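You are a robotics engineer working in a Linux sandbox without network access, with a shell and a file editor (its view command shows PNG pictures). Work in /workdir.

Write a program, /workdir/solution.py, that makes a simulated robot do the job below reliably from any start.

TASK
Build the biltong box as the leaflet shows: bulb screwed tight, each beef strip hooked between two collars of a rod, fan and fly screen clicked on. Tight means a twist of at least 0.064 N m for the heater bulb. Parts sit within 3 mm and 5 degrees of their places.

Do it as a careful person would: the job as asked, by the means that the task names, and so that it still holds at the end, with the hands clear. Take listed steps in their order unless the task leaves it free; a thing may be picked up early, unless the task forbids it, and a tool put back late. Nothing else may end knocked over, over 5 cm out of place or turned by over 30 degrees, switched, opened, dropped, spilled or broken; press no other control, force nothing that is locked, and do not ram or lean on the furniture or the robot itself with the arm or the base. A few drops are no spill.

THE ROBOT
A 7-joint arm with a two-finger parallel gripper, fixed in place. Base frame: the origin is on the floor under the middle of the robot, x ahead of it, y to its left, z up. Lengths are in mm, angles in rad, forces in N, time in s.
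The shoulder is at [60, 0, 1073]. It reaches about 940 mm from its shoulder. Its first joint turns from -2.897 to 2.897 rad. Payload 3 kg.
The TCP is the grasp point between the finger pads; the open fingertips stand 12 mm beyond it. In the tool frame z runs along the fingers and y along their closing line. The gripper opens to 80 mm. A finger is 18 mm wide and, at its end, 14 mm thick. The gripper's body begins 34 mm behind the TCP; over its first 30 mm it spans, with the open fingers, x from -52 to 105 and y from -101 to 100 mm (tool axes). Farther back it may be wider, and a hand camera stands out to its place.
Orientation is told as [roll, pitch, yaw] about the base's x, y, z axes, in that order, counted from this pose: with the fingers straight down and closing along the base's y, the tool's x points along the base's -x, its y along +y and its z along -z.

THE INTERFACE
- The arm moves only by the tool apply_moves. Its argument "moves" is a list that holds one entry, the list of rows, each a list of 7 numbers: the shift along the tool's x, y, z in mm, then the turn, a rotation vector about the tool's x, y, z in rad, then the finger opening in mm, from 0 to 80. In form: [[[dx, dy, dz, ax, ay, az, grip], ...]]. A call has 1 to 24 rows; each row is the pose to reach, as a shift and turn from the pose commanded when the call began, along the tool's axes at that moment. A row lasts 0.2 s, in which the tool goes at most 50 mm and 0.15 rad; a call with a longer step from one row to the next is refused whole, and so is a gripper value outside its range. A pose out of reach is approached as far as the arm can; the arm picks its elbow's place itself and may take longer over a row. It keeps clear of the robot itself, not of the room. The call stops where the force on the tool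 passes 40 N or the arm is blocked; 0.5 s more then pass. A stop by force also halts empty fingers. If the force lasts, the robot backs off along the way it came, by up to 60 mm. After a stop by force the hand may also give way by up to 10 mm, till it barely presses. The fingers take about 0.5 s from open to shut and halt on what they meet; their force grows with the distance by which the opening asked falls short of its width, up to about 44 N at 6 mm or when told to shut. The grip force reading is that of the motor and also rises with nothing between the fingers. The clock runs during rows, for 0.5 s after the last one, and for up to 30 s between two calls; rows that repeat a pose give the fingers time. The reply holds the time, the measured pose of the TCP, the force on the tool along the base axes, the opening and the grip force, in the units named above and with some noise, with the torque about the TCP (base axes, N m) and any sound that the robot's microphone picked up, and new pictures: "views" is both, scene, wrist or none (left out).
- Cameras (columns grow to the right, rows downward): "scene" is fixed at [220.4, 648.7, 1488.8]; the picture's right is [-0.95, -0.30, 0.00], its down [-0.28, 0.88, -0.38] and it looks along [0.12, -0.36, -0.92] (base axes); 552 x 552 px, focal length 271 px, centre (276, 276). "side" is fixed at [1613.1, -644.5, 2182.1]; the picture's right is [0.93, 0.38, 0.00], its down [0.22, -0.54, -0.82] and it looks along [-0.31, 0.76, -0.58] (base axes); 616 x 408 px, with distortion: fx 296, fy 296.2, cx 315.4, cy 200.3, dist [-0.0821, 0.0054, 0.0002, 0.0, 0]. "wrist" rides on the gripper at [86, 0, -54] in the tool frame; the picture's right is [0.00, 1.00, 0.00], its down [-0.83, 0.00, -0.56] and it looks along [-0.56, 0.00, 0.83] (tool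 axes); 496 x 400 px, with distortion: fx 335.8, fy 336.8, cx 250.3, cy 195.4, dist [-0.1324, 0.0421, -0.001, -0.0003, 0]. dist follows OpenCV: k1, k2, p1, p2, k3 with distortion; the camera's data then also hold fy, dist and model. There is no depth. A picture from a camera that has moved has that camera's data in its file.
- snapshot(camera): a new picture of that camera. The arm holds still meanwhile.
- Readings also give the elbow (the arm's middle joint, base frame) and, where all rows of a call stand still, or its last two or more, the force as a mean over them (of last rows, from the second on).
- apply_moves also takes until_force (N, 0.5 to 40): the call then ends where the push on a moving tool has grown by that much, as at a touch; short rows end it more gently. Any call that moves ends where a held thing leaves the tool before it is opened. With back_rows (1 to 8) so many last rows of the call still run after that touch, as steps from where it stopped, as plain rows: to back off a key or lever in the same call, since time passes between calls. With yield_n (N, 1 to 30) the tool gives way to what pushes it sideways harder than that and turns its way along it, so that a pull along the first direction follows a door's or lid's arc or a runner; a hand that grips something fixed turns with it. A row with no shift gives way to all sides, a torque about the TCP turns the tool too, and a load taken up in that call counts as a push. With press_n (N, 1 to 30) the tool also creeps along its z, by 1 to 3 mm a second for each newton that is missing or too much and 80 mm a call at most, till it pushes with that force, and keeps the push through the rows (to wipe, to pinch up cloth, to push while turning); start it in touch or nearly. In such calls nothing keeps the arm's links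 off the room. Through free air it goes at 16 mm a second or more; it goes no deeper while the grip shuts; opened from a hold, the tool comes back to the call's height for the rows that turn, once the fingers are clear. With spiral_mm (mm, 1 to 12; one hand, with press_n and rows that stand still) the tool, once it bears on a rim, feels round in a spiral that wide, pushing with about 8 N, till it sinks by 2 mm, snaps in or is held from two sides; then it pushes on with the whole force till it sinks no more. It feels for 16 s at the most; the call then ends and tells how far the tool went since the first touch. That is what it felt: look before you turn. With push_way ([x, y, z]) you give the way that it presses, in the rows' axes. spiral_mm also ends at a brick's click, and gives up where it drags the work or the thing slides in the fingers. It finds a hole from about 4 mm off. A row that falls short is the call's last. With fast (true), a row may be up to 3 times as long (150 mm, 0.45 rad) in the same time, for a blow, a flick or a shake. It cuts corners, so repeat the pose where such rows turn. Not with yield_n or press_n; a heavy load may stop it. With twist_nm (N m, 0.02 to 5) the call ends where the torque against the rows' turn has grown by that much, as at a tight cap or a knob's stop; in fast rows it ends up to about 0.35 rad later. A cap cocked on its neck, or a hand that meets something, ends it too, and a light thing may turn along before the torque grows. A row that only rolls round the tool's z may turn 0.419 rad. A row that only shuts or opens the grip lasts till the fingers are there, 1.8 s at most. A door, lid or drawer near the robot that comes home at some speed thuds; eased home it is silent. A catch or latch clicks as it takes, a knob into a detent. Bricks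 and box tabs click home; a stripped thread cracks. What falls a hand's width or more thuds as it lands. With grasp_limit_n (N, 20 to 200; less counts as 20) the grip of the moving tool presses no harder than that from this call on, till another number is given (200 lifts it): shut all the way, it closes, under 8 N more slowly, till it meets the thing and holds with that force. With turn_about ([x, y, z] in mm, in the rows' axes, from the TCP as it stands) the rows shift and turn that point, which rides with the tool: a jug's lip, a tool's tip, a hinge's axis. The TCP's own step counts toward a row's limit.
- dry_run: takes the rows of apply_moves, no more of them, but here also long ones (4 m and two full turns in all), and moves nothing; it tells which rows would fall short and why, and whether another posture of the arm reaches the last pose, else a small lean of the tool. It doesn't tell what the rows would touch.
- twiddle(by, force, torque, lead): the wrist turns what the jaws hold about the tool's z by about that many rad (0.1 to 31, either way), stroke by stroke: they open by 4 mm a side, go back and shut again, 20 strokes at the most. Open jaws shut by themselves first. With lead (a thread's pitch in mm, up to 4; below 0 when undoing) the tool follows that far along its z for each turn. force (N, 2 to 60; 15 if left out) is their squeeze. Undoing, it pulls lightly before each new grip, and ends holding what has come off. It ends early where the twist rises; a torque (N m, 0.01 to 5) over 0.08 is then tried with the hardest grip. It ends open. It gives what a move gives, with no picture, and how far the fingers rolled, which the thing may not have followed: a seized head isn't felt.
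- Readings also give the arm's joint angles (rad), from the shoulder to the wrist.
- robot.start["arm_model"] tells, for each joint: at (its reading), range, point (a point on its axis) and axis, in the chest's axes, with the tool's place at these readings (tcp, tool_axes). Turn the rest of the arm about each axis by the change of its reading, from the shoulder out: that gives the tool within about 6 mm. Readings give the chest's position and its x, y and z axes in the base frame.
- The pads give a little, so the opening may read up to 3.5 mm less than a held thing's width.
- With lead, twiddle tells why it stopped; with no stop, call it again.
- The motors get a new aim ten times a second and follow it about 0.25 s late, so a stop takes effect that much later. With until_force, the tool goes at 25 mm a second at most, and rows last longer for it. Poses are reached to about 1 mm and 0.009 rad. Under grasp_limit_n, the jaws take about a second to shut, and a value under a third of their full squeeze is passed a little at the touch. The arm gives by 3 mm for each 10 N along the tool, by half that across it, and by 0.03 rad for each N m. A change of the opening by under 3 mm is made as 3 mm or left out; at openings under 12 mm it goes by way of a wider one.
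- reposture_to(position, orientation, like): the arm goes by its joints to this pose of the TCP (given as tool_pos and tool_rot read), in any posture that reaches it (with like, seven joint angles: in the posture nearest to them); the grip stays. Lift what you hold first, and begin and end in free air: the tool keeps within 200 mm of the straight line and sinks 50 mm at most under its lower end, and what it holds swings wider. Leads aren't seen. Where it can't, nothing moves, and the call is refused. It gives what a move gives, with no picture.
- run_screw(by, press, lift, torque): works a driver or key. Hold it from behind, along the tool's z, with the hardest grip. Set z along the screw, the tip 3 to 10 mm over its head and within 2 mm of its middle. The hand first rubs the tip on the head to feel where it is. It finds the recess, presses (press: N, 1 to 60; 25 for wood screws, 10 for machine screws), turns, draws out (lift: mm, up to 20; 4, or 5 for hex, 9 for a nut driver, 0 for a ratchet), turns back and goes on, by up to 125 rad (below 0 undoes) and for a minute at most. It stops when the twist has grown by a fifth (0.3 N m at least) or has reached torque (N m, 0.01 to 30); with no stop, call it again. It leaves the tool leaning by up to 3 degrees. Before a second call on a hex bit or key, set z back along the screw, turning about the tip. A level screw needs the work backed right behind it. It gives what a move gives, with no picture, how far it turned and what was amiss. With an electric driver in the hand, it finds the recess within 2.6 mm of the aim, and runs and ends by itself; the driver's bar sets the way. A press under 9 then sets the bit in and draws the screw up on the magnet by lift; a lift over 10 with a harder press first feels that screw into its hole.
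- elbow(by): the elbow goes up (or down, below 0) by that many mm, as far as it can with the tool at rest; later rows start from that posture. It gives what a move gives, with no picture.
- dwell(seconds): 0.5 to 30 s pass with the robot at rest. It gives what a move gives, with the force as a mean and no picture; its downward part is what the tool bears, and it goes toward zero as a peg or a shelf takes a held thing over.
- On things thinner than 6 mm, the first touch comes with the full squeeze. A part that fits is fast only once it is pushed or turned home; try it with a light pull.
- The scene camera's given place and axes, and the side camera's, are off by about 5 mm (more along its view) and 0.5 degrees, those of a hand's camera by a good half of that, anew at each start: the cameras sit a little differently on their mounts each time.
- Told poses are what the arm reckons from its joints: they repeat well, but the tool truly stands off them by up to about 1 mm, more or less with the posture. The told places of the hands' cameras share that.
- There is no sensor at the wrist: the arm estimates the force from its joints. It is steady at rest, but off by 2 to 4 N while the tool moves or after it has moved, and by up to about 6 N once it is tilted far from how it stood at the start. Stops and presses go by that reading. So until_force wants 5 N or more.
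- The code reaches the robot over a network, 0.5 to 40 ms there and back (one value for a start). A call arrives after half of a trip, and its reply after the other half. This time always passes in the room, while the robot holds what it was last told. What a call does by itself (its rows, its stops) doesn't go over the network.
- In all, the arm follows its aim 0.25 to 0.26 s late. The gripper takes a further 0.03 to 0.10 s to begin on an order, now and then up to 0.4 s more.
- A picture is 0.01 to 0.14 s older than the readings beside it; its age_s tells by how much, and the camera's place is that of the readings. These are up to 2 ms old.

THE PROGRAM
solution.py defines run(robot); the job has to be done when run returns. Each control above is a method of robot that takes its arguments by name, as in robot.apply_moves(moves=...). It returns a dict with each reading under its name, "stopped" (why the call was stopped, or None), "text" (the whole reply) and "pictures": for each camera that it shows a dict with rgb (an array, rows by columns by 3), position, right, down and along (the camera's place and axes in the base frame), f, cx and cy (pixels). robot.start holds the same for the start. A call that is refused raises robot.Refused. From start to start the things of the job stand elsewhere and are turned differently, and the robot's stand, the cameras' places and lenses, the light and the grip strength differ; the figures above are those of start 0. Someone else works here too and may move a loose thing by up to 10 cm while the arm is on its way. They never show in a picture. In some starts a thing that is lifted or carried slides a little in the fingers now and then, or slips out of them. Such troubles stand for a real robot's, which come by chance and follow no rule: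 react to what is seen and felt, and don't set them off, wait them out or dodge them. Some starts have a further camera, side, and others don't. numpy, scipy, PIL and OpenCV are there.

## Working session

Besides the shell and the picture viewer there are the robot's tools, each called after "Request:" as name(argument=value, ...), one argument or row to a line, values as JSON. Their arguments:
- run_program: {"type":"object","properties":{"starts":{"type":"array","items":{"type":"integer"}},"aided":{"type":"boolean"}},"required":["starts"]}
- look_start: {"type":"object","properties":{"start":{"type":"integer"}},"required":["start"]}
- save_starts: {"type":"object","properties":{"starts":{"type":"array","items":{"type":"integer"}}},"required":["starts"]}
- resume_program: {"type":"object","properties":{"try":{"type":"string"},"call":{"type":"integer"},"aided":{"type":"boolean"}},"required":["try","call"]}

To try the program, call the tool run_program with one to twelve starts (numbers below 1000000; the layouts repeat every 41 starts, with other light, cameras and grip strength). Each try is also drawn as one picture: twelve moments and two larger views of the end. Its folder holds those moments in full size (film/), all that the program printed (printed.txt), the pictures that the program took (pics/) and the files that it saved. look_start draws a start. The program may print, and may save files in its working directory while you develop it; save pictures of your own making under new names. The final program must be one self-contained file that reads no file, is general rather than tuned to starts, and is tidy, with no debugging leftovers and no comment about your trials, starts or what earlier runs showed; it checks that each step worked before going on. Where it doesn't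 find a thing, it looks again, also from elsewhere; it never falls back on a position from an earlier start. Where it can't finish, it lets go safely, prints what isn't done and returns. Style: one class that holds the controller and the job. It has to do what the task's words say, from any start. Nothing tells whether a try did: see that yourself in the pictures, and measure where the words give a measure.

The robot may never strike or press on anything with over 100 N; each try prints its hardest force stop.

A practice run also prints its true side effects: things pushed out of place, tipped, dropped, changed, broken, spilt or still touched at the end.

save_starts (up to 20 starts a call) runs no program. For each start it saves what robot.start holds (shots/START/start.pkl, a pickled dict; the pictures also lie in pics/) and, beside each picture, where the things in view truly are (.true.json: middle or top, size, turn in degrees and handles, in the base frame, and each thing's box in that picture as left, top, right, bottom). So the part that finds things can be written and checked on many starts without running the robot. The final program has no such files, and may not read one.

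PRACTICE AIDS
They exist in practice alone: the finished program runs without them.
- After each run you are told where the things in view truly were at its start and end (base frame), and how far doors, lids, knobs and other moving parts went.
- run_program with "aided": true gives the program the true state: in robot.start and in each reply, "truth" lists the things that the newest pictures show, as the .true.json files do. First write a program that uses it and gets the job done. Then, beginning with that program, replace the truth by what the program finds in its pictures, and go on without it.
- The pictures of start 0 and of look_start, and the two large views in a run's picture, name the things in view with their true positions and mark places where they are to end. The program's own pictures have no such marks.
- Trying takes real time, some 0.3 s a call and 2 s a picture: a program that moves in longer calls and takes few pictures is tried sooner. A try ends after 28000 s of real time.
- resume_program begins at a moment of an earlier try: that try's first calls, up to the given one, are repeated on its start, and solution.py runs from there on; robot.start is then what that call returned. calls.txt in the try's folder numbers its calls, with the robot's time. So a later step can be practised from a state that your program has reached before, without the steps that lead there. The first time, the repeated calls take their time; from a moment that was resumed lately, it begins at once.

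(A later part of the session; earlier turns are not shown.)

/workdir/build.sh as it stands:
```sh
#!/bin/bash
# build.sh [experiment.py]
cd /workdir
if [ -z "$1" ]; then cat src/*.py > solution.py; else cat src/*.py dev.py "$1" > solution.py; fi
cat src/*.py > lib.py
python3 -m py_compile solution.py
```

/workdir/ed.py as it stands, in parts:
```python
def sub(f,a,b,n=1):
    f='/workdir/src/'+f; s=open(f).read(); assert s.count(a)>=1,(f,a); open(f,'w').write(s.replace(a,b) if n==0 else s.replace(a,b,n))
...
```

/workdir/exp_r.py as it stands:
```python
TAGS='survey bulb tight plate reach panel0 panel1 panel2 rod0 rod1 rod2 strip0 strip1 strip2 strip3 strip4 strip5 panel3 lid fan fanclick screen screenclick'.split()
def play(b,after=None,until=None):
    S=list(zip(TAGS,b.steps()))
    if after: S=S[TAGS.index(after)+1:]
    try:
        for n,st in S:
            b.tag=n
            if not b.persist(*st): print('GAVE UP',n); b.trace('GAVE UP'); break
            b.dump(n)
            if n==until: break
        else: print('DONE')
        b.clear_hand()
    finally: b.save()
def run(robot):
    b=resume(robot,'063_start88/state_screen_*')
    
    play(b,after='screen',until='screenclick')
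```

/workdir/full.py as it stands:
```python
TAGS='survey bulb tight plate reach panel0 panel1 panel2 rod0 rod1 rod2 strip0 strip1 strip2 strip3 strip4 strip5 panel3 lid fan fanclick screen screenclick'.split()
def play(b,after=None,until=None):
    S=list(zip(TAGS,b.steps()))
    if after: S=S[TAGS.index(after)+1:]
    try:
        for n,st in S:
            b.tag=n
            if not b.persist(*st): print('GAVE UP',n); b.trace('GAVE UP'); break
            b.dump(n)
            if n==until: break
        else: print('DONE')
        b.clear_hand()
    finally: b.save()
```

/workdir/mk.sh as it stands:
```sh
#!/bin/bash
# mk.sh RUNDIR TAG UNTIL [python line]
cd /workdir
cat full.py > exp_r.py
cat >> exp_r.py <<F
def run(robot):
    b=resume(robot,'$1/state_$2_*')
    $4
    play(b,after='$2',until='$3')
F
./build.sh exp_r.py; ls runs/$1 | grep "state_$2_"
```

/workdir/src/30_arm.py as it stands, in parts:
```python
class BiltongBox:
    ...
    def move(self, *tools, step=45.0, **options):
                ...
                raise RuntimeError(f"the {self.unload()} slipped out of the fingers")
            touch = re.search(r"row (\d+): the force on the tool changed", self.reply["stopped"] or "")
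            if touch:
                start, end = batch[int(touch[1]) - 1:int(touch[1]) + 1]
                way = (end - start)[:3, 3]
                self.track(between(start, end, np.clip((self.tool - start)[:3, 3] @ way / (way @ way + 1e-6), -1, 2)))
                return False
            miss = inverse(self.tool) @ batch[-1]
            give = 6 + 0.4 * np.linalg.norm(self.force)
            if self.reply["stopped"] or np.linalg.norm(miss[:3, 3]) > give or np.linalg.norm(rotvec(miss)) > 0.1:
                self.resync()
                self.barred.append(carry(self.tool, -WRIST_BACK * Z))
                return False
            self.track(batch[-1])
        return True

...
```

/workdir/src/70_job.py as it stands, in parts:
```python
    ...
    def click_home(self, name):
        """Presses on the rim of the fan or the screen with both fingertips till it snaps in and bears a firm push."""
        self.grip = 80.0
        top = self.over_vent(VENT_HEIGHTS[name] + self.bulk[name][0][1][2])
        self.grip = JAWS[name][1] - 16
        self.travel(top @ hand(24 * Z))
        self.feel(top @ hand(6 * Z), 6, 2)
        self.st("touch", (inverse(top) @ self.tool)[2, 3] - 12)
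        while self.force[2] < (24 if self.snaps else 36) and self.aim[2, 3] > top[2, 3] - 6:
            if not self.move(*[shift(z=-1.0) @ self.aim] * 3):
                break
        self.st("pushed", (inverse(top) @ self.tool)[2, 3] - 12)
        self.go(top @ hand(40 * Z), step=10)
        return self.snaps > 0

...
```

Request:
resume_program(
  try="063_start86",
  call=197,
  aided=true,
)

```text
start 86: the program ran to its end; ended at 1607 s after 582 calls; force stops 0; side effects: none; picture: runs/065_start86/film.png
truly, at the start (base frame, mm): biltong box frame middle [447.0, 633.0, 852.0], turned 137.0 degrees; drip plate middle [644.0, 493.0, 749.0], turned 46.0 degrees; notched end panel middle [249.0, 812.0, 852.0], turned -67.0 degrees; notched end panel middle [286.0, 828.0, 852.0], turned -67.0 degrees; clear front panel middle [323.0, 843.0, 852.0], turned -67.0 degrees; white back panel middle [359.0, 859.0, 852.0], turned -67.0 degrees; hanging rod middle [305.0, 435.0, 758.0], turned -28.0 degrees; hanging rod middle [322.0, 467.0, 758.0], turned -28.0 degrees; hanging rod middle [338.0, 499.0, 758.0], turned -28.0 degrees; hooked beef strip middle [602.0, 286.0, 828.0], turned 39.0 degrees; hooked beef strip middle [631.0, 309.0, 828.0], turned 39.0 degrees; hooked beef strip middle [660.0, 332.0, 828.0], turned 39.0 degrees; hooked beef strip middle [689.0, 356.0, 828.0], turned 39.0 degrees; hooked beef strip middle [718.0, 379.0, 828.0], turned 39.0 degrees; hooked beef strip middle [746.0, 402.0, 828.0], turned 39.0 degrees; biltong box lid middle [94.0, 735.0, 754.0], turned -54.0 degrees
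truly, at the end (base frame, mm): biltong box frame middle [432.0, 612.0, 852.0], turned 130.0 degrees; notched end panel middle [368.0, 687.0, 864.0], turned -140.0 degrees; notched end panel middle [495.0, 536.0, 864.0], turned -140.0 degrees; white back panel middle [378.0, 568.0, 864.0], turned 130.0 degrees; biltong box lid middle [432.0, 612.0, 971.0], turned -50.0 degrees; small round fan middle [432.0, 612.0, 989.0], turned 49.0 degrees; teal fly screen middle [432.0, 612.0, 1000.0], turned -18.0 degrees; rod rest middle [303.0, 432.0, 750.0], turned -28.0 degrees; biltong box leaflet middle [696.0, 788.0, 873.0], turned -48.0 degrees; panel rack middle [280.0, 824.0, 761.0], turned -93.0 degrees; bulb stand middle [446.0, 334.0, 748.0], turned -70.0 degrees
clicking the fly screen home: the arm was held up: it fell short
```

```bash
cd /workdir; ./S 065 | cut -c1-400; ./mk.sh 063_start88 screen screenclick
```

```text
== 065_start86
  panel0@250 SHOVE rack 194.86[0.0, -30.0, 0.0]-26.00 SHOVE rack 188.72[11.39, -42.5, 0.0]-26.00 c0 SHOVE rack 176.86[-0.69, -2.68, -0.13]-1.42 SHOVE rack 170.95[14.86, -9.31, -0.13]-1.42 c0 c0 g45 w-4 bottom0.3 sits0.6(0,0,0)p7
  panel1@276 c0 g45 w-3 bottom0.3 sits0.6(0,-0,-0)p11
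  panel2@330 SHOVE rack 133.21[-0.54, -2.28, -0.14]-1.12 SHOVE rack 133.21[-0.54, -2.28, -0.14]-1.12 c0 SHOVE rack 133.12[-0.72, -2.09, -0.06]-0.99 SHOVE rack 133.12[-0.72, -2.09, -0.06]-0.99 c0 c0 g45 w-3 bottom-0.1 sits0.75(0,-0,0)p19
  rod0@357 c0 g44 SHOVE cradle 37.23[-0.0, 42.0, 0.0]0.00 seat-0.7 sits0.79(0,0,-1)p23
  rod1@383 c0 g45 seat-0.1 sits0.82(0,1,-2)p27
  rod2@409 c0 g45 seat-0.0 sits0.75(0,1,-2)p31
  strip0@442 c0 g25 hung0.3 sits0.49(0,1,1)p36
  strip1@476 E44 c0 g21 hung-0.6 sits0.66(-1,2,1)p41
  strip2@509 c0 E68 g21 hung-0.6 sits0.51(0,1,1)p46
  strip3@543 E51 c0 g24 hung-0.0 sits0.47(-0,1,0)p51
  strip4@576 c0 E57 g25 hung-0.1 sits0.47(0,1,1)p56
  strip5@610 E33 c0 g22 hung-0.0 sits0.55(-1,2,0)p61
  panel3@640 c0 E106 g44 w-2 bottom0.3 sits0.68(-0,0,0)p65
  lid@661 c0 g45 seat-0.2 sits0.8(0,-1,-0)p69
  fan@686 c0 E22 g44 seat1.3 sits0.72(1,-0,0)p73
  fanclick@707 touch1.5 <704 p74 NOTE None heard: snap> pushed0.5/24N
  screen@735 c0 g45 E31 seat6.5 seat0.7 sits0.88(0,0,1)p78
  screenclick@778 touch0.9 <750 p79 NOTE None heard: snap> pushed-0.4/22N <755 p79 TROUBLE clicking the fly screen home the arm was held up: it fell short> touch-0.3 pushed-0.5/25N
state_screen_870.pkl
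```

Request:
resume_program(
  try="063_start88",
  call=870,
  aided=true,
)

```text
start 88: the program ran to its end; ended at 1720 s after 24 calls; force stops 0; side effects: none; picture: runs/066_start88/film.png
truly, at the start (base frame, mm): biltong box frame middle [536.0, 470.0, 852.0], turned -45.0 degrees; drip plate middle [643.0, 281.0, 749.0], turned 43.0 degrees; notched end panel middle [342.0, 692.0, 852.0], turned -74.0 degrees; notched end panel middle [380.0, 702.0, 852.0], turned -74.0 degrees; clear front panel middle [419.0, 713.0, 852.0], turned -74.0 degrees; white back panel middle [457.0, 724.0, 852.0], turned -74.0 degrees; hanging rod middle [341.0, 339.0, 758.0], turned -64.0 degrees; hanging rod middle [373.0, 355.0, 758.0], turned -64.0 degrees; hanging rod middle [405.0, 371.0, 758.0], turned -64.0 degrees; hooked beef strip middle [677.0, 130.0, 828.0], turned 46.0 degrees; hooked beef strip middle [702.0, 157.0, 828.0], turned 46.0 degrees; hooked beef strip middle [728.0, 183.0, 828.0], turned 46.0 degrees; hooked beef strip middle [754.0, 210.0, 828.0], turned 46.0 degrees; hooked beef strip middle [779.0, 237.0, 828.0], turned 46.0 degrees; hooked beef strip middle [805.0, 263.0, 828.0], turned 46.0 degrees; biltong box lid middle [199.0, 561.0, 754.0], turned -71.0 degrees
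truly, at the end (base frame, mm): biltong box frame middle [536.0, 470.0, 852.0], turned -45.0 degrees; notched end panel middle [607.0, 401.0, 864.0], turned -135.0 degrees; notched end panel middle [467.0, 541.0, 864.0], turned -135.0 degrees; clear front panel middle [488.0, 422.0, 864.0], turned 135.0 degrees; white back panel middle [586.0, 520.0, 864.0], turned -45.0 degrees; hanging rod middle [563.0, 497.0, 932.0], turned 135.0 degrees; hanging rod middle [536.0, 472.0, 932.0], turned 135.0 degrees; hanging rod middle [511.0, 447.0, 932.0], turned 135.0 degrees; biltong box lid middle [538.0, 472.0, 971.0], turned -45.0 degrees; small round fan middle [538.0, 472.0, 989.0], turned 7.0 degrees; teal fly screen middle [538.0, 472.0, 1000.0], turned -133.0 degrees; biltong box leaflet middle [787.0, 569.0, 873.0], turned -36.0 degrees; rod rest middle [374.0, 356.0, 750.0], turned -63.0 degrees; panel rack middle [393.0, 696.0, 761.0], turned -98.0 degrees; bulb stand middle [465.0, 211.0, 748.0], turned -28.0 degrees; hook stand middle [741.0, 197.0, 806.0], turned 46.0 degrees
```

```bash
cd /workdir; cut -c1-200 runs/066*/log.txt
```

```text
[873 p0] lid 0.74 [538.52 472.05 955.94] yaw 135.00 z [0.0, 0.0, 1.0]
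[876 p0] touch 1.46 z 280.4 F [-0.3  0.3 -0.5] T [-0.11 -0.11  0.  ] op 38.1 0.0 q3 -0.03 stopped in row 7: the force on the 
[890 p0] NOTE None heard: snap
[892 p0] pushed -0.24 z 278.7 F [-5.2 -3.1 25.1] T [-0.35 -0.01  0.06] op 38.1 0.1 q3 -0.03  
[893 p0] DUMP screenclick
```

```bash
cd /workdir; tail -14 runs/065_start86/log.txt | cut -c1-260
```

```text
[727 p77] seat 0 6.55 z 275.9 F [ 1.7 -0.2 -0.8] T [-0.02  0.17  0.03] op 52.5 44.8 q3 0.01 stopped in row 3: the force on the 
[730 p77] seat 1 0.65 z 270.0 F [-0.6  1.1  1.6] T [-0.31  0.01 -0.05] op 52.5 44.9 q3 0.02 stopped in row 5: the force on the 
[735 p78] sits screen 0.88 [0.32 0.13 0.7 ] yaw -0.06 z [0.0039, 0.0003, 1.0]
[735 p78] DUMP screen
[738 p79] lid 0.66 [432.2  612.56 956.11] yaw 129.80 z [0.0, -0.0, 1.0]
[741 p79] touch 0.89 z 280.0 F [0.4 1.7 3.4] T [-0.29  0.06  0.09] op 37.4 0.0 q3 0.04 stopped in row 10: the force on th 
[750 p79] NOTE None heard: snap
[754 p79] pushed -0.41 z 278.7 F [-1.9 -2.2 21.9] T [-0.32  0.09  0.08] op 37.4 0.0 q3 0.04  
[755 p79] SHORT [ 432.2   612.56 1047.11] yaw -121.30 z [0.0, 0.0, -1.0] AT [ 432.   613.2 1035.1] yaw -121.21 z [-0.0009, -0.0053, -1.0] [0.993, 0.574, 0.045, 1.34, -0.028, 1.234, 0.014]
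[755 p79] TROUBLE clicking the fly screen home the arm was held up: it fell short
[759 p80] lid 0.66 [432.41 612.78 956.11] yaw 129.75 z [0.0, -0.0, 1.0]
[762 p80] touch -0.31 z 278.8 F [0.6 0.5 2.1] T [-0.23  0.06 -0.03] op 37.1 0.0 q3 0.06 stopped in row 10: the force on th 
[777 p80] pushed -0.51 z 278.6 F [-2.  -3.9 25.1] T [-0.39  0.13 -0.03] op 37.1 0.1 q3 0.07  
[778 p80] DUMP screenclick
```

```bash
cd /workdir; cat > /tmp/p10.py <<'E'
import sys; sys.path.insert(0,'/workdir')
from ed import *
sub('70_job.py','''< (24 if self.snaps else 36) and self.aim[2, 3] > top[2, 3] - 6:''','''< (28 if self.snaps else 35) and self.aim[2, 3] > top[2, 3] - 14:''')
sub('30_arm.py','give = 6 + 0.4 *','give = 6 + 0.6 *')
E
python3 /tmp/p10.py; python3 mkfinal.py; ./mk.sh 063_start88 screen screenclick
```

```text
2082 lines
state_screen_870.pkl
```

Request:
resume_program(
  try="063_start88",
  call=870,
  aided=true,
)

```text
start 88: the program ran to its end; ended at 1722 s after 26 calls; force stops 0; side effects: none; picture: runs/067_start88/film.png
truly, at the start (base frame, mm): biltong box frame middle [536.0, 470.0, 852.0], turned -45.0 degrees; drip plate middle [643.0, 281.0, 749.0], turned 43.0 degrees; notched end panel middle [342.0, 692.0, 852.0], turned -74.0 degrees; notched end panel middle [380.0, 702.0, 852.0], turned -74.0 degrees; clear front panel middle [419.0, 713.0, 852.0], turned -74.0 degrees; white back panel middle [457.0, 724.0, 852.0], turned -74.0 degrees; hanging rod middle [341.0, 339.0, 758.0], turned -64.0 degrees; hanging rod middle [373.0, 355.0, 758.0], turned -64.0 degrees; hanging rod middle [405.0, 371.0, 758.0], turned -64.0 degrees; hooked beef strip middle [677.0, 130.0, 828.0], turned 46.0 degrees; hooked beef strip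 middle [702.0, 157.0, 828.0], turned 46.0 degrees; hooked beef strip middle [728.0, 183.0, 828.0], turned 46.0 degrees; hooked beef strip middle [754.0, 210.0, 828.0], turned 46.0 degrees; hooked beef strip middle [779.0, 237.0, 828.0], turned 46.0 degrees; hooked beef strip middle [805.0, 263.0, 828.0], turned 46.0 degrees; biltong box lid middle [199.0, 561.0, 754.0], turned -71.0 degrees
truly, at the end (base frame, mm): biltong box frame middle [536.0, 470.0, 852.0], turned -45.0 degrees; notched end panel middle [467.0, 541.0, 864.0], turned -135.0 degrees; clear front panel middle [488.0, 422.0, 864.0], turned 135.0 degrees; hanging rod middle [563.0, 497.0, 932.0], turned 135.0 degrees; hanging rod middle [536.0, 472.0, 932.0], turned 135.0 degrees; hanging rod middle [511.0, 447.0, 932.0], turned 135.0 degrees; biltong box lid middle [538.0, 472.0, 971.0], turned -45.0 degrees; small round fan middle [538.0, 472.0, 989.0], turned 7.0 degrees; teal fly screen middle [538.0, 472.0, 1000.0], turned -133.0 degrees; biltong box leaflet middle [787.0, 569.0, 873.0], turned -36.0 degrees; rod rest middle [374.0, 356.0, 750.0], turned -63.0 degrees; panel rack middle [393.0, 696.0, 761.0], turned -98.0 degrees; bulb stand middle [465.0, 211.0, 748.0], turned -28.0 degrees; hook stand middle [741.0, 197.0, 806.0], turned 46.0 degrees
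```

```bash
cd /workdir; cut -c1-200 runs/067*/log.txt; python3 lint.py | sed 's/nodoc [a-z_]*; //g'; grep -n -E "trace|self\.st\(|note_reply|truth|open\(|pickle" final.py; grep -c "^class " final.py; sed -n '/def click_home/,$p' final.py
```

```text
[873 p0] lid 0.75 [538.45 472.02 955.94] yaw 135.02 z [0.0, 0.0, 1.0]
[876 p0] touch 1.26 z 280.2 F [-2.8 -0.1 -0.1] T [-0.12 -0.37  0.02] op 38.1 0.1 q3 -0.03 stopped in row 8: the force on the 
[889 p0] NOTE None heard: snap
[894 p0] pushed -0.24 z 278.7 F [-6.9 -5.  28.5] T [-0.22 -0.14 -0.04] op 38.1 0.0 q3 -0.03  
[895 p0] DUMP screenclick
unused arg strip_model y
unused arg rack_model x
1
    def click_home(self, name):
        """Presses on the rim of the fan or the screen with both fingertips till it snaps in and bears a firm push."""
        self.grip = 80.0
        top = self.over_vent(VENT_HEIGHTS[name] + self.bulk[name][0][1][2])
        self.grip = JAWS[name][1] - 16
        self.travel(top @ hand(24 * Z))
        self.feel(top @ hand(6 * Z), 6, 2)
        while self.force[2] < (28 if self.snaps else 35) and self.aim[2, 3] > top[2, 3] - 14:
            if not self.move(*[shift(z=-1.0) @ self.aim] * 3):
                break
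        self.go(top @ hand(40 * Z), step=10)
        return self.snaps > 0

    # ------------------------------------------------------------------ the job

    def steps(self):
        """Each step's name, its work, the thing that it moves and the boxes that it fills in the frame or the lid."""
        def panel(index, label):
            kind, _, side = PANELS[index]
            return label, partial(self.slide_in_panel, index), kind, [("frame", carry(side, BULK[kind][0]))]

        def rod(index, seat):
            ends = [("frame", carry(way, ((101, -7, 11), (112, 7, 24)))) for way in either_way(seat)]
            return f"rod {index + 1}", partial(self.lay_rod, seat), "rod", ends

        return [("finding the parts", self.survey, None, []),
                ("the bulb", self.set_bulb, "bulb", []), ("tightening the bulb", self.tighten_bulb, None, []),
                ("the drip plate", self.lay_plate, "plate", [("frame", ((-83, -53, 24), (83, 53, 77)))]),
                ("bringing the frame within reach", self.set_frame_right, None, []),
                panel(0, "end panel 1"), panel(1, "end panel 2"), panel(2, "the back panel"),
                *(rod(k, seat) for k, seat in enumerate(ROD_SEATS)),
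                *((f"strip {k + 1}", partial(self.hang_strip, k), "hook", []) for k in range(len(STRIP_SEATS))),
                panel(3, "the front panel"), ("the lid", self.put_on_lid, "lid", []),
                ("the fan", partial(self.set_on_vent, "fan"), "fan", [("lid", ((-21, -21, 28), (21, 21, 50)))]),
                ("clicking the fan home", partial(self.click_home, "fan"), None, []),
                ("the fly screen", partial(self.set_on_vent, "screen"), "screen", []),
                ("clicking the fly screen home", partial(self.click_home, "screen"), None, [])]

    def recover(self, name=None):
        """Frees the hand and rises. True if the named thing is then seen in its place after all."""
        with contextlib.suppress(*self.mishaps):
            self.clear_hand()
            return name is not None and self.sits(name)
        return False

    def persist(self, label, work, name, rooms):
        """Tries a step till its check shows that it worked. False if it never does."""
        self.barred = []
        for _ in range(5):
            self.goal = None
            try:
                if self.disturbed("frame"):
                    self.set_frame_right()
                done = work() is not False
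            except self.mishaps as mishap:
                print(f"{label}: {mishap}")
                done = self.recover(name)
            if done:
                for whole, corners in rooms:
                    self.built_in(whole, *np.sort(corners, axis=0))
                return True
        return False

    def build(self):
        """Does the steps in their order and says which are left if one of them cannot be done."""
        steps = self.steps()
        while steps and self.persist(*steps[0]):
            steps.pop(0)
        self.recover()
        print("Not done: " + ", ".join(step[0] for step in steps) if steps else "The biltong box is built.")


def run(robot):
    BiltongBox(robot).build()
```

```bash
cd /workdir; cp final.py solution.py; cp final.py final_v1.py; cp -r src src_v9; md5sum solution.py
```

```text
47beed02b4e362b0a3df4cdd3309cf63  solution.py
```

Request:
run_program(
  starts=[20,21,22,23,24,25,26,27,28,29,30],
  aided=false,
)

```text
start 20: the program ran to its end; ended at 1278 s after 699 calls; force stops 0; side effects: none; picture: runs/068_start20/film.png
truly, at the start (base frame, mm): biltong box frame middle [541.0, 23.0, 852.0], turned 72.0 degrees; drip plate middle [545.0, -203.0, 749.0], turned 17.0 degrees; notched end panel middle [617.0, 293.0, 852.0], turned -107.0 degrees; notched end panel middle [655.0, 281.0, 852.0], turned -107.0 degrees; clear front panel middle [693.0, 269.0, 852.0], turned -107.0 degrees; white back panel middle [731.0, 257.0, 852.0], turned -107.0 degrees; hanging rod middle [316.0, -19.0, 758.0], turned -91.0 degrees; hanging rod middle [352.0, -20.0, 758.0], turned -91.0 degrees; hanging rod middle [388.0, -20.0, 758.0], turned -91.0 degrees; hooked beef strip middle [465.0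, -337.0, 828.0], turned -5.0 degrees; hooked beef strip middle [502.0, -340.0, 828.0], turned -5.0 degrees; hooked beef strip middle [539.0, -343.0, 828.0], turned -5.0 degrees; hooked beef strip middle [576.0, -347.0, 828.0], turned -5.0 degrees; hooked beef strip middle [612.0, -350.0, 828.0], turned -5.0 degrees; hooked beef strip middle [649.0, -353.0, 828.0], turned -5.0 degrees; biltong box lid middle [439.0, 323.0, 754.0], turned -69.0 degrees
truly, at the end (base frame, mm): biltong box frame middle [575.0, 30.0, 852.0], turned 82.0 degrees; notched end panel middle [587.0, 128.0, 864.0], turned 172.0 degrees; notched end panel middle [560.0, -68.0, 864.0], turned 172.0 degrees; white back panel middle [505.0, 40.0, 864.0], turned -98.0 degrees; biltong box lid middle [574.0, 29.0, 971.0], turned -98.0 degrees; small round fan middle [574.0, 29.0, 989.0], turned -98.0 degrees; teal fly screen middle [574.0, 29.0, 1000.0], turned -84.0 degrees; biltong box leaflet middle [828.0, -133.0, 873.0], turned -89.0 degrees; rod rest middle [348.0, -20.0, 750.0], turned -91.0 degrees; panel rack middle [676.0, 274.0, 761.0], turned -108.0 degrees; bulb stand middle [390.0, -186.0, 748.0], turned -102.0 degrees
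The biltong box is built.

start 21: the program ran to its end; ended at 1265 s after 702 calls; force stops 0; side effects: none; picture: runs/068_start21/film.png
truly, at the start (base frame, mm): biltong box frame middle [541.0, -83.0, 852.0], turned -98.0 degrees; drip plate middle [581.0, -278.0, 749.0], turned -3.0 degrees; notched end panel middle [565.0, 129.0, 852.0], turned -60.0 degrees; notched end panel middle [600.0, 149.0, 852.0], turned -60.0 degrees; clear front panel middle [635.0, 169.0, 852.0], turned -60.0 degrees; white back panel middle [669.0, 188.0, 852.0], turned -60.0 degrees; hanging rod middle [334.0, -82.0, 758.0], turned -84.0 degrees; hanging rod middle [370.0, -78.0, 758.0], turned -84.0 degrees; hanging rod middle [406.0, -74.0, 758.0], turned -84.0 degrees; hooked beef strip middle [458.0, -412.0, 828.0], turned -10.0 degrees; hooked beef strip middle [494.0, -419.0, 828.0], turned -10.0 degrees; hooked beef strip middle [531.0, -425.0, 828.0], turned -10.0 degrees; hooked beef strip middle [567.0, -431.0, 828.0], turned -10.0 degrees; hooked beef strip middle [604.0, -437.0, 828.0], turned -10.0 degrees; hooked beef strip middle [640.0, -443.0, 828.0], turned -10.0 degrees; biltong box lid middle [398.0, 177.0, 754.0], turned -98.0 degrees
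truly, at the end (base frame, mm): biltong box frame middle [562.0, -102.0, 852.0], turned -98.0 degrees; notched end panel middle [548.0, -201.0, 864.0], turned -8.0 degrees; clear front panel middle [495.0, -93.0, 864.0], turned -98.0 degrees; white back panel middle [631.0, -113.0, 864.0], turned -98.0 degrees; biltong box lid middle [563.0, -104.0, 971.0], turned -99.0 degrees; small round fan middle [563.0, -104.0, 989.0], turned -47.0 degrees; teal fly screen middle [563.0, -104.0, 1000.0], turned -88.0 degrees; biltong box leaflet middle [814.0, -195.0, 873.0], turned -86.0 degrees; rod rest middle [370.0, -78.0, 750.0], turned -84.0 degrees; panel rack middle [618.0, 159.0, 761.0], turned -62.0 degrees; bulb stand middle [344.0, -278.0, 748.0], turned -104.0 degrees; hook stand middle [549.0, -429.0, 806.0], turned -10.0 degrees
The biltong box is built.

start 22: the program ran to its end; ended at 1463 s after 730 calls; force stops 0; side effects: none; picture: runs/068_start22/film.png
truly, at the start (base frame, mm): biltong box frame middle [433.0, 535.0, 852.0], turned -61.0 degrees; drip plate middle [608.0, 389.0, 749.0], turned 66.0 degrees; notched end panel middle [298.0, 780.0, 852.0], turned -67.0 degrees; notched end panel middle [335.0, 796.0, 852.0], turned -67.0 degrees; clear front panel middle [372.0, 811.0, 852.0], turned -67.0 degrees; white back panel middle [409.0, 827.0, 852.0], turned -67.0 degrees; hanging rod middle [265.0, 364.0, 758.0], turned -43.0 degrees; hanging rod middle [289.0, 391.0, 758.0], turned -43.0 degrees; hanging rod middle [314.0, 417.0, 758.0], turned -43.0 degrees; hooked beef strip middle [621.0, 191.0, 828.0], turned 43.0 degrees; hooked beef strip middle [648.0, 216.0, 828.0], turned 43.0 degrees; hooked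 beef strip middle [675.0, 241.0, 828.0], turned 43.0 degrees; hooked beef strip middle [702.0, 266.0, 828.0], turned 43.0 degrees; hooked beef strip middle [730.0, 292.0, 828.0], turned 43.0 degrees; hooked beef strip middle [757.0, 317.0, 828.0], turned 43.0 degrees; biltong box lid middle [148.0, 702.0, 754.0], turned 130.0 degrees
truly, at the end (base frame, mm): biltong box frame middle [433.0, 535.0, 852.0], turned -61.0 degrees; biltong box lid middle [433.0, 537.0, 971.0], turned 119.0 degrees; small round fan middle [433.0, 537.0, 989.0], turned 43.0 degrees; teal fly screen middle [433.0, 537.0, 1000.0], turned -52.0 degrees; rod rest middle [287.0, 388.0, 750.0], turned -43.0 degrees; panel rack middle [359.0, 765.0, 761.0], turned -92.0 degrees; biltong box leaflet middle [735.0, 698.0, 873.0], turned -43.0 degrees
The biltong box is built.

start 23: the program ran to its end; ended at 1274 s after 704 calls; force stops 0; side effects: none; picture: runs/068_start23/film.png
truly, at the start (base frame, mm): biltong box frame middle [472.0, 445.0, 852.0], turned -135.0 degrees; drip plate middle [599.0, 293.0, 749.0], turned -147.0 degrees; notched end panel middle [303.0, 623.0, 852.0], turned -52.0 degrees; notched end panel middle [334.0, 648.0, 852.0], turned -52.0 degrees; clear front panel middle [366.0, 672.0, 852.0], turned -52.0 degrees; white back panel middle [398.0, 697.0, 852.0], turned -52.0 degrees; hanging rod middle [329.0, 276.0, 758.0], turned -40.0 degrees; hanging rod middle [352.0, 303.0, 758.0], turned -40.0 degrees; hanging rod middle [376.0, 330.0, 758.0], turned -40.0 degrees; hooked beef strip middle [624.0, 121.0, 828.0], turned 45.0 degrees; hooked beef strip middle [650.0, 147.0, 828.0], turned 45.0 degrees; hooked beef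 strip middle [676.0, 173.0, 828.0], turned 45.0 degrees; hooked beef strip middle [702.0, 200.0, 828.0], turned 45.0 degrees; hooked beef strip middle [728.0, 226.0, 828.0], turned 45.0 degrees; hooked beef strip middle [754.0, 252.0, 828.0], turned 45.0 degrees; biltong box lid middle [185.0, 476.0, 754.0], turned -46.0 degrees
truly, at the end (base frame, mm): biltong box frame middle [472.0, 445.0, 852.0], turned -135.0 degrees; drip plate middle [473.0, 445.0, 823.0], turned 45.0 degrees; notched end panel middle [402.0, 375.0, 864.0], turned -45.0 degrees; notched end panel middle [543.0, 514.0, 864.0], turned -45.0 degrees; clear front panel middle [424.0, 494.0, 864.0], turned -135.0 degrees; white back panel middle [521.0, 396.0, 864.0], turned -135.0 degrees; hooked beef strip middle [418.0, 442.0, 895.0], turned 45.0 degrees; hooked beef strip middle [478.0, 501.0, 895.0], turned 45.0 degrees; biltong box lid middle [474.0, 445.0, 971.0], turned -135.0 degrees; small round fan middle [474.0, 445.0, 989.0], turned -9.0 degrees; teal fly screen middle [474.0, 445.0, 1000.0], turned -51.0 degrees; rod rest middle [333.0, 271.0, 750.0], turned -18.0 degrees; biltong box leaflet middle [762.0, 582.0, 873.0], turned -41.0 degrees; panel rack middle [352.0, 662.0, 761.0], turned -53.0 degrees; bulb stand middle [482.0, 196.0, 748.0], turned -44.0 degrees; hook stand middle [689.0, 186.0, 806.0], turned 45.0 degrees
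The biltong box is built.

start 24: the program ran to its end; ended at 1291 s after 717 calls; force stops 0; side effects: none; picture: runs/068_start24/film.png
truly, at the start (base frame, mm): biltong box frame middle [489.0, 347.0, 852.0], turned 125.0 degrees; drip plate middle [611.0, 194.0, 749.0], turned 47.0 degrees; notched end panel middle [302.0, 537.0, 852.0], turned -59.0 degrees; notched end panel middle [336.0, 558.0, 852.0], turned -59.0 degrees; clear front panel middle [370.0, 579.0, 852.0], turned -59.0 degrees; white back panel middle [405.0, 600.0, 852.0], turned -59.0 degrees; hanging rod middle [305.0, 199.0, 758.0], turned -54.0 degrees; hanging rod middle [334.0, 220.0, 758.0], turned -54.0 degrees; hanging rod middle [363.0, 241.0, 758.0], turned -54.0 degrees; hooked beef strip middle [657.0, 68.0, 828.0], turned 39.0 degrees; hooked beef strip middle [686.0, 91.0, 828.0], turned 39.0 degrees; hooked beef strip middle [715.0, 115.0, 828.0], turned 39.0 degrees; hooked beef strip middle [743.0, 138.0, 828.0], turned 39.0 degrees; hooked beef strip middle [772.0, 161.0, 828.0], turned 39.0 degrees; hooked beef strip middle [801.0, 184.0, 828.0], turned 39.0 degrees; biltong box lid middle [190.0, 426.0, 754.0], turned -45.0 degrees
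truly, at the end (base frame, mm): biltong box frame middle [489.0, 372.0, 852.0], turned 130.0 degrees; notched end panel middle [424.0, 447.0, 864.0], turned -140.0 degrees; white back panel middle [434.0, 327.0, 864.0], turned -50.0 degrees; biltong box lid middle [487.0, 370.0, 971.0], turned -51.0 degrees; small round fan middle [487.0, 370.0, 989.0], turned -19.0 degrees; teal fly screen middle [487.0, 370.0, 1000.0], turned -3.0 degrees; rod rest middle [334.0, 220.0, 750.0], turned -54.0 degrees; biltong box leaflet middle [755.0, 516.0, 873.0], turned -39.0 degrees; panel rack middle [355.0, 570.0, 761.0], turned -59.0 degrees; bulb stand middle [499.0, 120.0, 748.0], turned -28.0 degrees; hook stand middle [729.0, 126.0, 806.0], turned 39.0 degrees
the drip plate: there is no room to take hold of the plate
The biltong box is built.

start 25: the program ran to its end; ended at 1349 s after 662 calls; force stops 0; side effects: none; picture: runs/068_start25/film.png
truly, at the start (base frame, mm): biltong box frame middle [544.0, 425.0, 852.0], turned 45.0 degrees; drip plate middle [657.0, 246.0, 749.0], turned 35.0 degrees; notched end panel middle [393.0, 632.0, 852.0], turned -65.0 degrees; notched end panel middle [429.0, 649.0, 852.0], turned -65.0 degrees; clear front panel middle [465.0, 666.0, 852.0], turned -65.0 degrees; white back panel middle [501.0, 683.0, 852.0], turned -65.0 degrees; hanging rod middle [396.0, 261.0, 758.0], turned -45.0 degrees; hanging rod middle [421.0, 287.0, 758.0], turned -45.0 degrees; hanging rod middle [446.0, 312.0, 758.0], turned -45.0 degrees; hooked beef strip middle [736.0, 122.0, 828.0], turned 43.0 degrees; hooked beef strip middle [764.0, 147.0, 828.0], turned 43.0 degrees; hooked beef strip middle [791.0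, 172.0, 828.0], turned 43.0 degrees; hooked beef strip middle [818.0, 197.0, 828.0], turned 43.0 degrees; hooked beef strip middle [845.0, 222.0, 828.0], turned 43.0 degrees; hooked beef strip middle [872.0, 247.0, 828.0], turned 43.0 degrees; biltong box lid middle [203.0, 569.0, 754.0], turned -56.0 degrees
truly, at the end (base frame, mm): biltong box frame middle [544.0, 426.0, 852.0], turned 45.0 degrees; drip plate middle [543.0, 428.0, 823.0], turned 45.0 degrees; notched end panel middle [612.0, 498.0, 864.0], turned -45.0 degrees; notched end panel middle [473.0, 357.0, 864.0], turned 135.0 degrees; clear front panel middle [448.0, 645.0, 852.0], turned -68.0 degrees; white back panel middle [493.0, 476.0, 864.0], turned -135.0 degrees; hanging rod middle [518.0, 454.0, 932.0], turned 46.0 degrees; hanging rod middle [530.0, 449.0, 951.0], turned 31.0 degrees; hanging rod middle [568.0, 404.0, 932.0], turned 46.0 degrees; hooked beef strip middle [548.0, 484.0, 895.0], turned -134.0 degrees; hooked beef strip middle [489.0, 427.0, 895.0], turned -136.0 degrees; hooked beef strip middle [790.0, 172.0, 828.0], turned 42.0 degrees; hooked beef strip middle [818.0, 197.0, 828.0], turned 42.0 degrees; hooked beef strip middle [845.0, 222.0, 828.0], turned 42.0 degrees; hooked beef strip middle [872.0, 247.0, 828.0], turned 42.0 degrees; biltong box lid middle [203.0, 569.0, 754.0], turned -56.0 degrees
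strip 3: the hook did not catch
strip 3: the hook did not catch
strip 3: the hook did not catch
strip 3: the hook did not catch
strip 3: the hook did not catch
Not done: strip 3, strip 4, strip 5, strip 6, the front panel, the lid, the fan, clicking the fan home, the fly screen, clicking the fly screen home

start 26: the program ran to its end; ended at 1308 s after 691 calls; force stops 0; side effects: none; picture: runs/068_start26/film.png
truly, at the start (base frame, mm): biltong box frame middle [424.0, 438.0, 852.0], turned -21.0 degrees; drip plate middle [536.0, 235.0, 749.0], turned 46.0 degrees; notched end panel middle [234.0, 620.0, 852.0], turned -47.0 degrees; notched end panel middle [264.0, 648.0, 852.0], turned -47.0 degrees; clear front panel middle [293.0, 675.0, 852.0], turned -47.0 degrees; white back panel middle [322.0, 702.0, 852.0], turned -47.0 degrees; hanging rod middle [243.0, 299.0, 758.0], turned -47.0 degrees; hanging rod middle [269.0, 323.0, 758.0], turned -47.0 degrees; hanging rod middle [296.0, 348.0, 758.0], turned -47.0 degrees; hooked beef strip middle [587.0, 125.0, 828.0], turned 42.0 degrees; hooked beef strip middle [615.0, 150.0, 828.0], turned 42.0 degrees; hooked beef strip middle [642.0, 175.0, 828.0], turned 42.0 degrees; hooked beef strip middle [669.0, 200.0, 828.0], turned 42.0 degrees; hooked beef strip middle [697.0, 225.0, 828.0], turned 42.0 degrees; hooked beef strip middle [724.0, 250.0, 828.0], turned 42.0 degrees; biltong box lid middle [87.0, 535.0, 754.0], turned 161.0 degrees
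truly, at the end (base frame, mm): biltong box frame middle [424.0, 436.0, 852.0], turned -7.0 degrees; notched end panel middle [523.0, 424.0, 864.0], turned -97.0 degrees; notched end panel middle [327.0, 450.0, 864.0], turned -97.0 degrees; white back panel middle [434.0, 505.0, 864.0], turned 173.0 degrees; biltong box lid middle [426.0, 437.0, 971.0], turned 172.0 degrees; small round fan middle [426.0, 437.0, 989.0], turned -8.0 degrees; teal fly screen middle [426.0, 437.0, 1000.0], turned -63.0 degrees; rod rest middle [270.0, 323.0, 750.0], turned -61.0 degrees; biltong box leaflet middle [714.0, 533.0, 873.0], turned -53.0 degrees; panel rack middle [279.0, 662.0, 761.0], turned -47.0 degrees; hook stand middle [656.0, 187.0, 806.0], turned 42.0 degrees
The biltong box is built.

start 27: the program ran to its end; ended at 1382 s after 741 calls; force stops 0; side effects: none; picture: runs/068_start27/film.png
truly, at the start (base frame, mm): biltong box frame middle [453.0, 523.0, 852.0], turned -46.0 degrees; drip plate middle [598.0, 383.0, 749.0], turned 59.0 degrees; notched end panel middle [345.0, 721.0, 852.0], turned -20.0 degrees; notched end panel middle [358.0, 759.0, 852.0], turned -20.0 degrees; clear front panel middle [372.0, 796.0, 852.0], turned -20.0 degrees; white back panel middle [385.0, 834.0, 852.0], turned -20.0 degrees; hanging rod middle [292.0, 355.0, 758.0], turned -51.0 degrees; hanging rod middle [320.0, 378.0, 758.0], turned -51.0 degrees; hanging rod middle [348.0, 400.0, 758.0], turned -51.0 degrees; hooked beef strip middle [631.0, 211.0, 828.0], turned 48.0 degrees; hooked beef strip middle [656.0, 239.0, 828.0], turned 48.0 degrees; hooked beef strip middle [681.0, 266.0, 828.0], turned 48.0 degrees; hooked beef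 strip middle [705.0, 294.0, 828.0], turned 48.0 degrees; hooked beef strip middle [730.0, 322.0, 828.0], turned 48.0 degrees; hooked beef strip middle [754.0, 349.0, 828.0], turned 48.0 degrees; biltong box lid middle [159.0, 680.0, 754.0], turned -39.0 degrees
truly, at the end (base frame, mm): biltong box frame middle [452.0, 525.0, 852.0], turned -46.0 degrees; drip plate middle [453.0, 526.0, 823.0], turned 134.0 degrees; notched end panel middle [522.0, 455.0, 864.0], turned 44.0 degrees; notched end panel middle [384.0, 597.0, 864.0], turned 44.0 degrees; clear front panel middle [403.0, 478.0, 864.0], turned -46.0 degrees; white back panel middle [502.0, 575.0, 864.0], turned 134.0 degrees; hooked beef strip middle [456.0, 472.0, 895.0], turned 134.0 degrees; hooked beef strip middle [397.0, 533.0, 895.0], turned 134.0 degrees; biltong box lid middle [453.0, 528.0, 971.0], turned -46.0 degrees; small round fan middle [453.0, 528.0, 989.0], turned -25.0 degrees; teal fly screen middle [453.0, 528.0, 1000.0], turned 127.0 degrees; rod rest middle [320.0, 378.0, 750.0], turned -51.0 degrees; panel rack middle [342.0, 745.0, 761.0], turned 5.0 degrees; bulb stand middle [461.0, 289.0, 748.0], turned -47.0 degrees; biltong box leaflet middle [772.0, 600.0, 873.0], turned -55.0 degrees
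The biltong box is built.

start 28: the program ran to its end; ended at 1364 s after 753 calls; force stops 0; side effects: none; picture: runs/068_start28/film.png
truly, at the start (base frame, mm): biltong box frame middle [508.0, 80.0, 852.0], turned -90.0 degrees; drip plate middle [514.0, -115.0, 749.0], turned -5.0 degrees; notched end panel middle [581.0, 298.0, 852.0], turned -68.0 degrees; notched end panel middle [618.0, 313.0, 852.0], turned -68.0 degrees; clear front panel middle [655.0, 328.0, 852.0], turned -68.0 degrees; white back panel middle [692.0, 342.0, 852.0], turned -68.0 degrees; hanging rod middle [321.0, 81.0, 758.0], turned -92.0 degrees; hanging rod middle [357.0, 80.0, 758.0], turned -92.0 degrees; hanging rod middle [393.0, 79.0, 758.0], turned -92.0 degrees; hooked beef strip middle [467.0, -246.0, 828.0], turned -3.0 degrees; hooked beef strip middle [504.0, -248.0, 828.0], turned -3.0 degrees; hooked beef strip middle [541.0, -250.0, 828.0], turned -3.0 degrees; hooked beef strip middle [578.0, -253.0, 828.0], turned -3.0 degrees; hooked beef strip middle [615.0, -255.0, 828.0], turned -3.0 degrees; hooked beef strip middle [652.0, -257.0, 828.0], turned -3.0 degrees; biltong box lid middle [403.0, 421.0, 754.0], turned 106.0 degrees
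truly, at the end (base frame, mm): biltong box frame middle [548.0, 78.0, 852.0], turned -84.0 degrees; notched end panel middle [560.0, -21.0, 864.0], turned -174.0 degrees; notched end panel middle [538.0, 176.0, 864.0], turned -174.0 degrees; clear front panel middle [480.0, 70.0, 864.0], turned -84.0 degrees; white back panel middle [617.0, 85.0, 864.0], turned -84.0 degrees; biltong box lid middle [549.0, 77.0, 971.0], turned 96.0 degrees; small round fan middle [549.0, 77.0, 989.0], turned 8.0 degrees; teal fly screen middle [549.0, 77.0, 1000.0], turned -39.0 degrees; rod rest middle [353.0, 79.0, 750.0], turned -118.0 degrees; biltong box leaflet middle [841.0, -38.0, 873.0], turned -78.0 degrees; bulb stand middle [364.0, -70.0, 748.0], turned -91.0 degrees; panel rack middle [638.0, 321.0, 761.0], turned -68.0 degrees; hook stand middle [559.0, -252.0, 806.0], turned -3.0 degrees
The biltong box is built.

start 29: the program ran to its end; ended at 1462 s after 731 calls; force stops 0; side effects: none; picture: runs/068_start29/film.png
truly, at the start (base frame, mm): biltong box frame middle [521.0, 441.0, 852.0], turned 139.0 degrees; drip plate middle [629.0, 284.0, 749.0], turned 45.0 degrees; notched end panel middle [359.0, 718.0, 852.0], turned -64.0 degrees; notched end panel middle [395.0, 736.0, 852.0], turned -64.0 degrees; clear front panel middle [430.0, 754.0, 852.0], turned -64.0 degrees; white back panel middle [466.0, 771.0, 852.0], turned -64.0 degrees; hanging rod middle [370.0, 297.0, 758.0], turned -46.0 degrees; hanging rod middle [396.0, 322.0, 758.0], turned -46.0 degrees; hanging rod middle [421.0, 347.0, 758.0], turned -46.0 degrees; hooked beef strip middle [707.0, 135.0, 828.0], turned 51.0 degrees; hooked beef strip middle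 [730.0, 163.0, 828.0], turned 51.0 degrees; hooked beef strip middle [754.0, 192.0, 828.0], turned 51.0 degrees; hooked beef strip middle [777.0, 221.0, 828.0], turned 51.0 degrees; hooked beef strip middle [801.0, 249.0, 828.0], turned 51.0 degrees; hooked beef strip middle [824.0, 278.0, 828.0], turned 51.0 degrees; biltong box lid middle [197.0, 584.0, 754.0], turned -54.0 degrees
truly, at the end (base frame, mm): biltong box frame middle [519.0, 435.0, 852.0], turned 127.0 degrees; notched end panel middle [459.0, 513.0, 864.0], turned -143.0 degrees; white back panel middle [463.0, 393.0, 864.0], turned 127.0 degrees; hanging rod middle [490.0, 413.0, 932.0], turned 127.0 degrees; hanging rod middle [519.0, 434.0, 932.0], turned 127.0 degrees; hanging rod middle [548.0, 455.0, 932.0], turned 127.0 degrees; biltong box lid middle [520.0, 434.0, 971.0], turned -53.0 degrees; small round fan middle [520.0, 434.0, 989.0], turned 10.0 degrees; teal fly screen middle [520.0, 434.0, 1000.0], turned 11.0 degrees; rod rest middle [372.0, 293.0, 750.0], turned -24.0 degrees; biltong box leaflet middle [801.0, 560.0, 873.0], turned -51.0 degrees; bulb stand middle [511.0, 179.0, 748.0], turned -50.0 degrees; panel rack middle [392.0, 714.0, 761.0], turned -89.0 degrees; hook stand middle [766.0, 206.0, 806.0], turned 51.0 degrees
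The biltong box is built.

start 30: the program ran to its end; ended at 2163 s after 1146 calls; force stops 0; side effects: none; picture: runs/068_start30/film.png
truly, at the start (base frame, mm): biltong box frame middle [462.0, 427.0, 852.0], turned -26.0 degrees; drip plate middle [654.0, 259.0, 749.0], turned 35.0 degrees; notched end panel middle [354.0, 636.0, 852.0], turned -45.0 degrees; notched end panel middle [382.0, 664.0, 852.0], turned -45.0 degrees; clear front panel middle [411.0, 692.0, 852.0], turned -45.0 degrees; white back panel middle [439.0, 721.0, 852.0], turned -45.0 degrees; hanging rod middle [298.0, 272.0, 758.0], turned -43.0 degrees; hanging rod middle [323.0, 299.0, 758.0], turned -43.0 degrees; hanging rod middle [348.0, 325.0, 758.0], turned -43.0 degrees; hooked beef strip middle [661.0, 88.0, 828.0], turned 45.0 degrees; hooked beef strip middle [687.0, 114.0, 828.0], turned 45.0 degrees; hooked beef strip middle [713.0, 140.0, 828.0], turned 45.0 degrees; hooked beef strip middle [739.0, 167.0, 828.0], turned 45.0 degrees; hooked beef strip middle [765.0, 193.0, 828.0], turned 45.0 degrees; hooked beef strip middle [791.0, 219.0, 828.0], turned 45.0 degrees; biltong box lid middle [196.0, 554.0, 754.0], turned 140.0 degrees
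truly, at the end (base frame, mm): biltong box frame middle [462.0, 427.0, 852.0], turned -26.0 degrees; notched end panel middle [551.0, 385.0, 864.0], turned -116.0 degrees; notched end panel middle [374.0, 472.0, 864.0], turned -116.0 degrees; white back panel middle [493.0, 491.0, 864.0], turned 154.0 degrees; biltong box lid middle [464.0, 429.0, 971.0], turned 154.0 degrees; small round fan middle [464.0, 429.0, 989.0], turned -5.0 degrees; teal fly screen middle [464.0, 429.0, 1000.0], turned -46.0 degrees; rod rest middle [325.0, 300.0, 750.0], turned -43.0 degrees; panel rack middle [392.0, 654.0, 761.0], turned -56.0 degrees; bulb stand middle [450.0, 165.0, 748.0], turned -43.0 degrees; biltong box leaflet middle [785.0, 555.0, 873.0], turned -46.0 degrees
strip 2: the hook slipped out of the fingers
strip 5: the hook slipped out of the fingers
strip 5: the hook slipped out of the fingers
strip 6: the hook slipped out of the fingers
The biltong box is built.
```

```bash
cd /workdir; ls runs/068_start25 runs/068_start25/pics | head -20; ls runs/068_start25/pics | wc -l; grep -c snapshot runs/068_start25/calls.txt; grep -n snapshot runs/068_start25/calls.txt | awk '{printf "%d:%s ",NR,$1}' | sed 's/:[0-9]*:/:/g'
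```

```text
runs/068_start25:
calls.txt
film
film.png
pics
printed.txt
solution.py

runs/068_start25/pics:
000_scene.json
000_scene.png
000_wrist.json
000_wrist.png
003_wrist.json
003_wrist.png
007_wrist.json
007_wrist.png
010_wrist.json
010_wrist.png
014_wrist.json
184
90
1:3 2:6 3:9 4:12 5:15 6:19 7:22 8:25 9:29 10:32 11:35 12:38 13:41 14:44 15:48 16:56 17:61 18:65 19:71 20:75 21:143 22:146 23:151 24:159 25:164 26:175 27:178 28:186 29:189 30:192 31:195 32:205 33:208 34:218 35:228 36:231 37:234 38:245 39:258 40:261 41:264 42:274 43:284 44:288 45:296 46:300 47:309 48:313 49:320 50:324 51:333 52:337 53:345 54:348 55:357 56:362 57:366 58:379 59:382 60:392 61:398 62:402 63:415 64:418 65:428 66:434 67:438 68:451 69:454 70:469 71:480 72:484 73:497 74:500 75:515 76:526 77:530 78:543 79:546 80:561 81:572 82:576 83:589 84:592 85:607 86:618 87:622 88:635 89:638 90:653 
```

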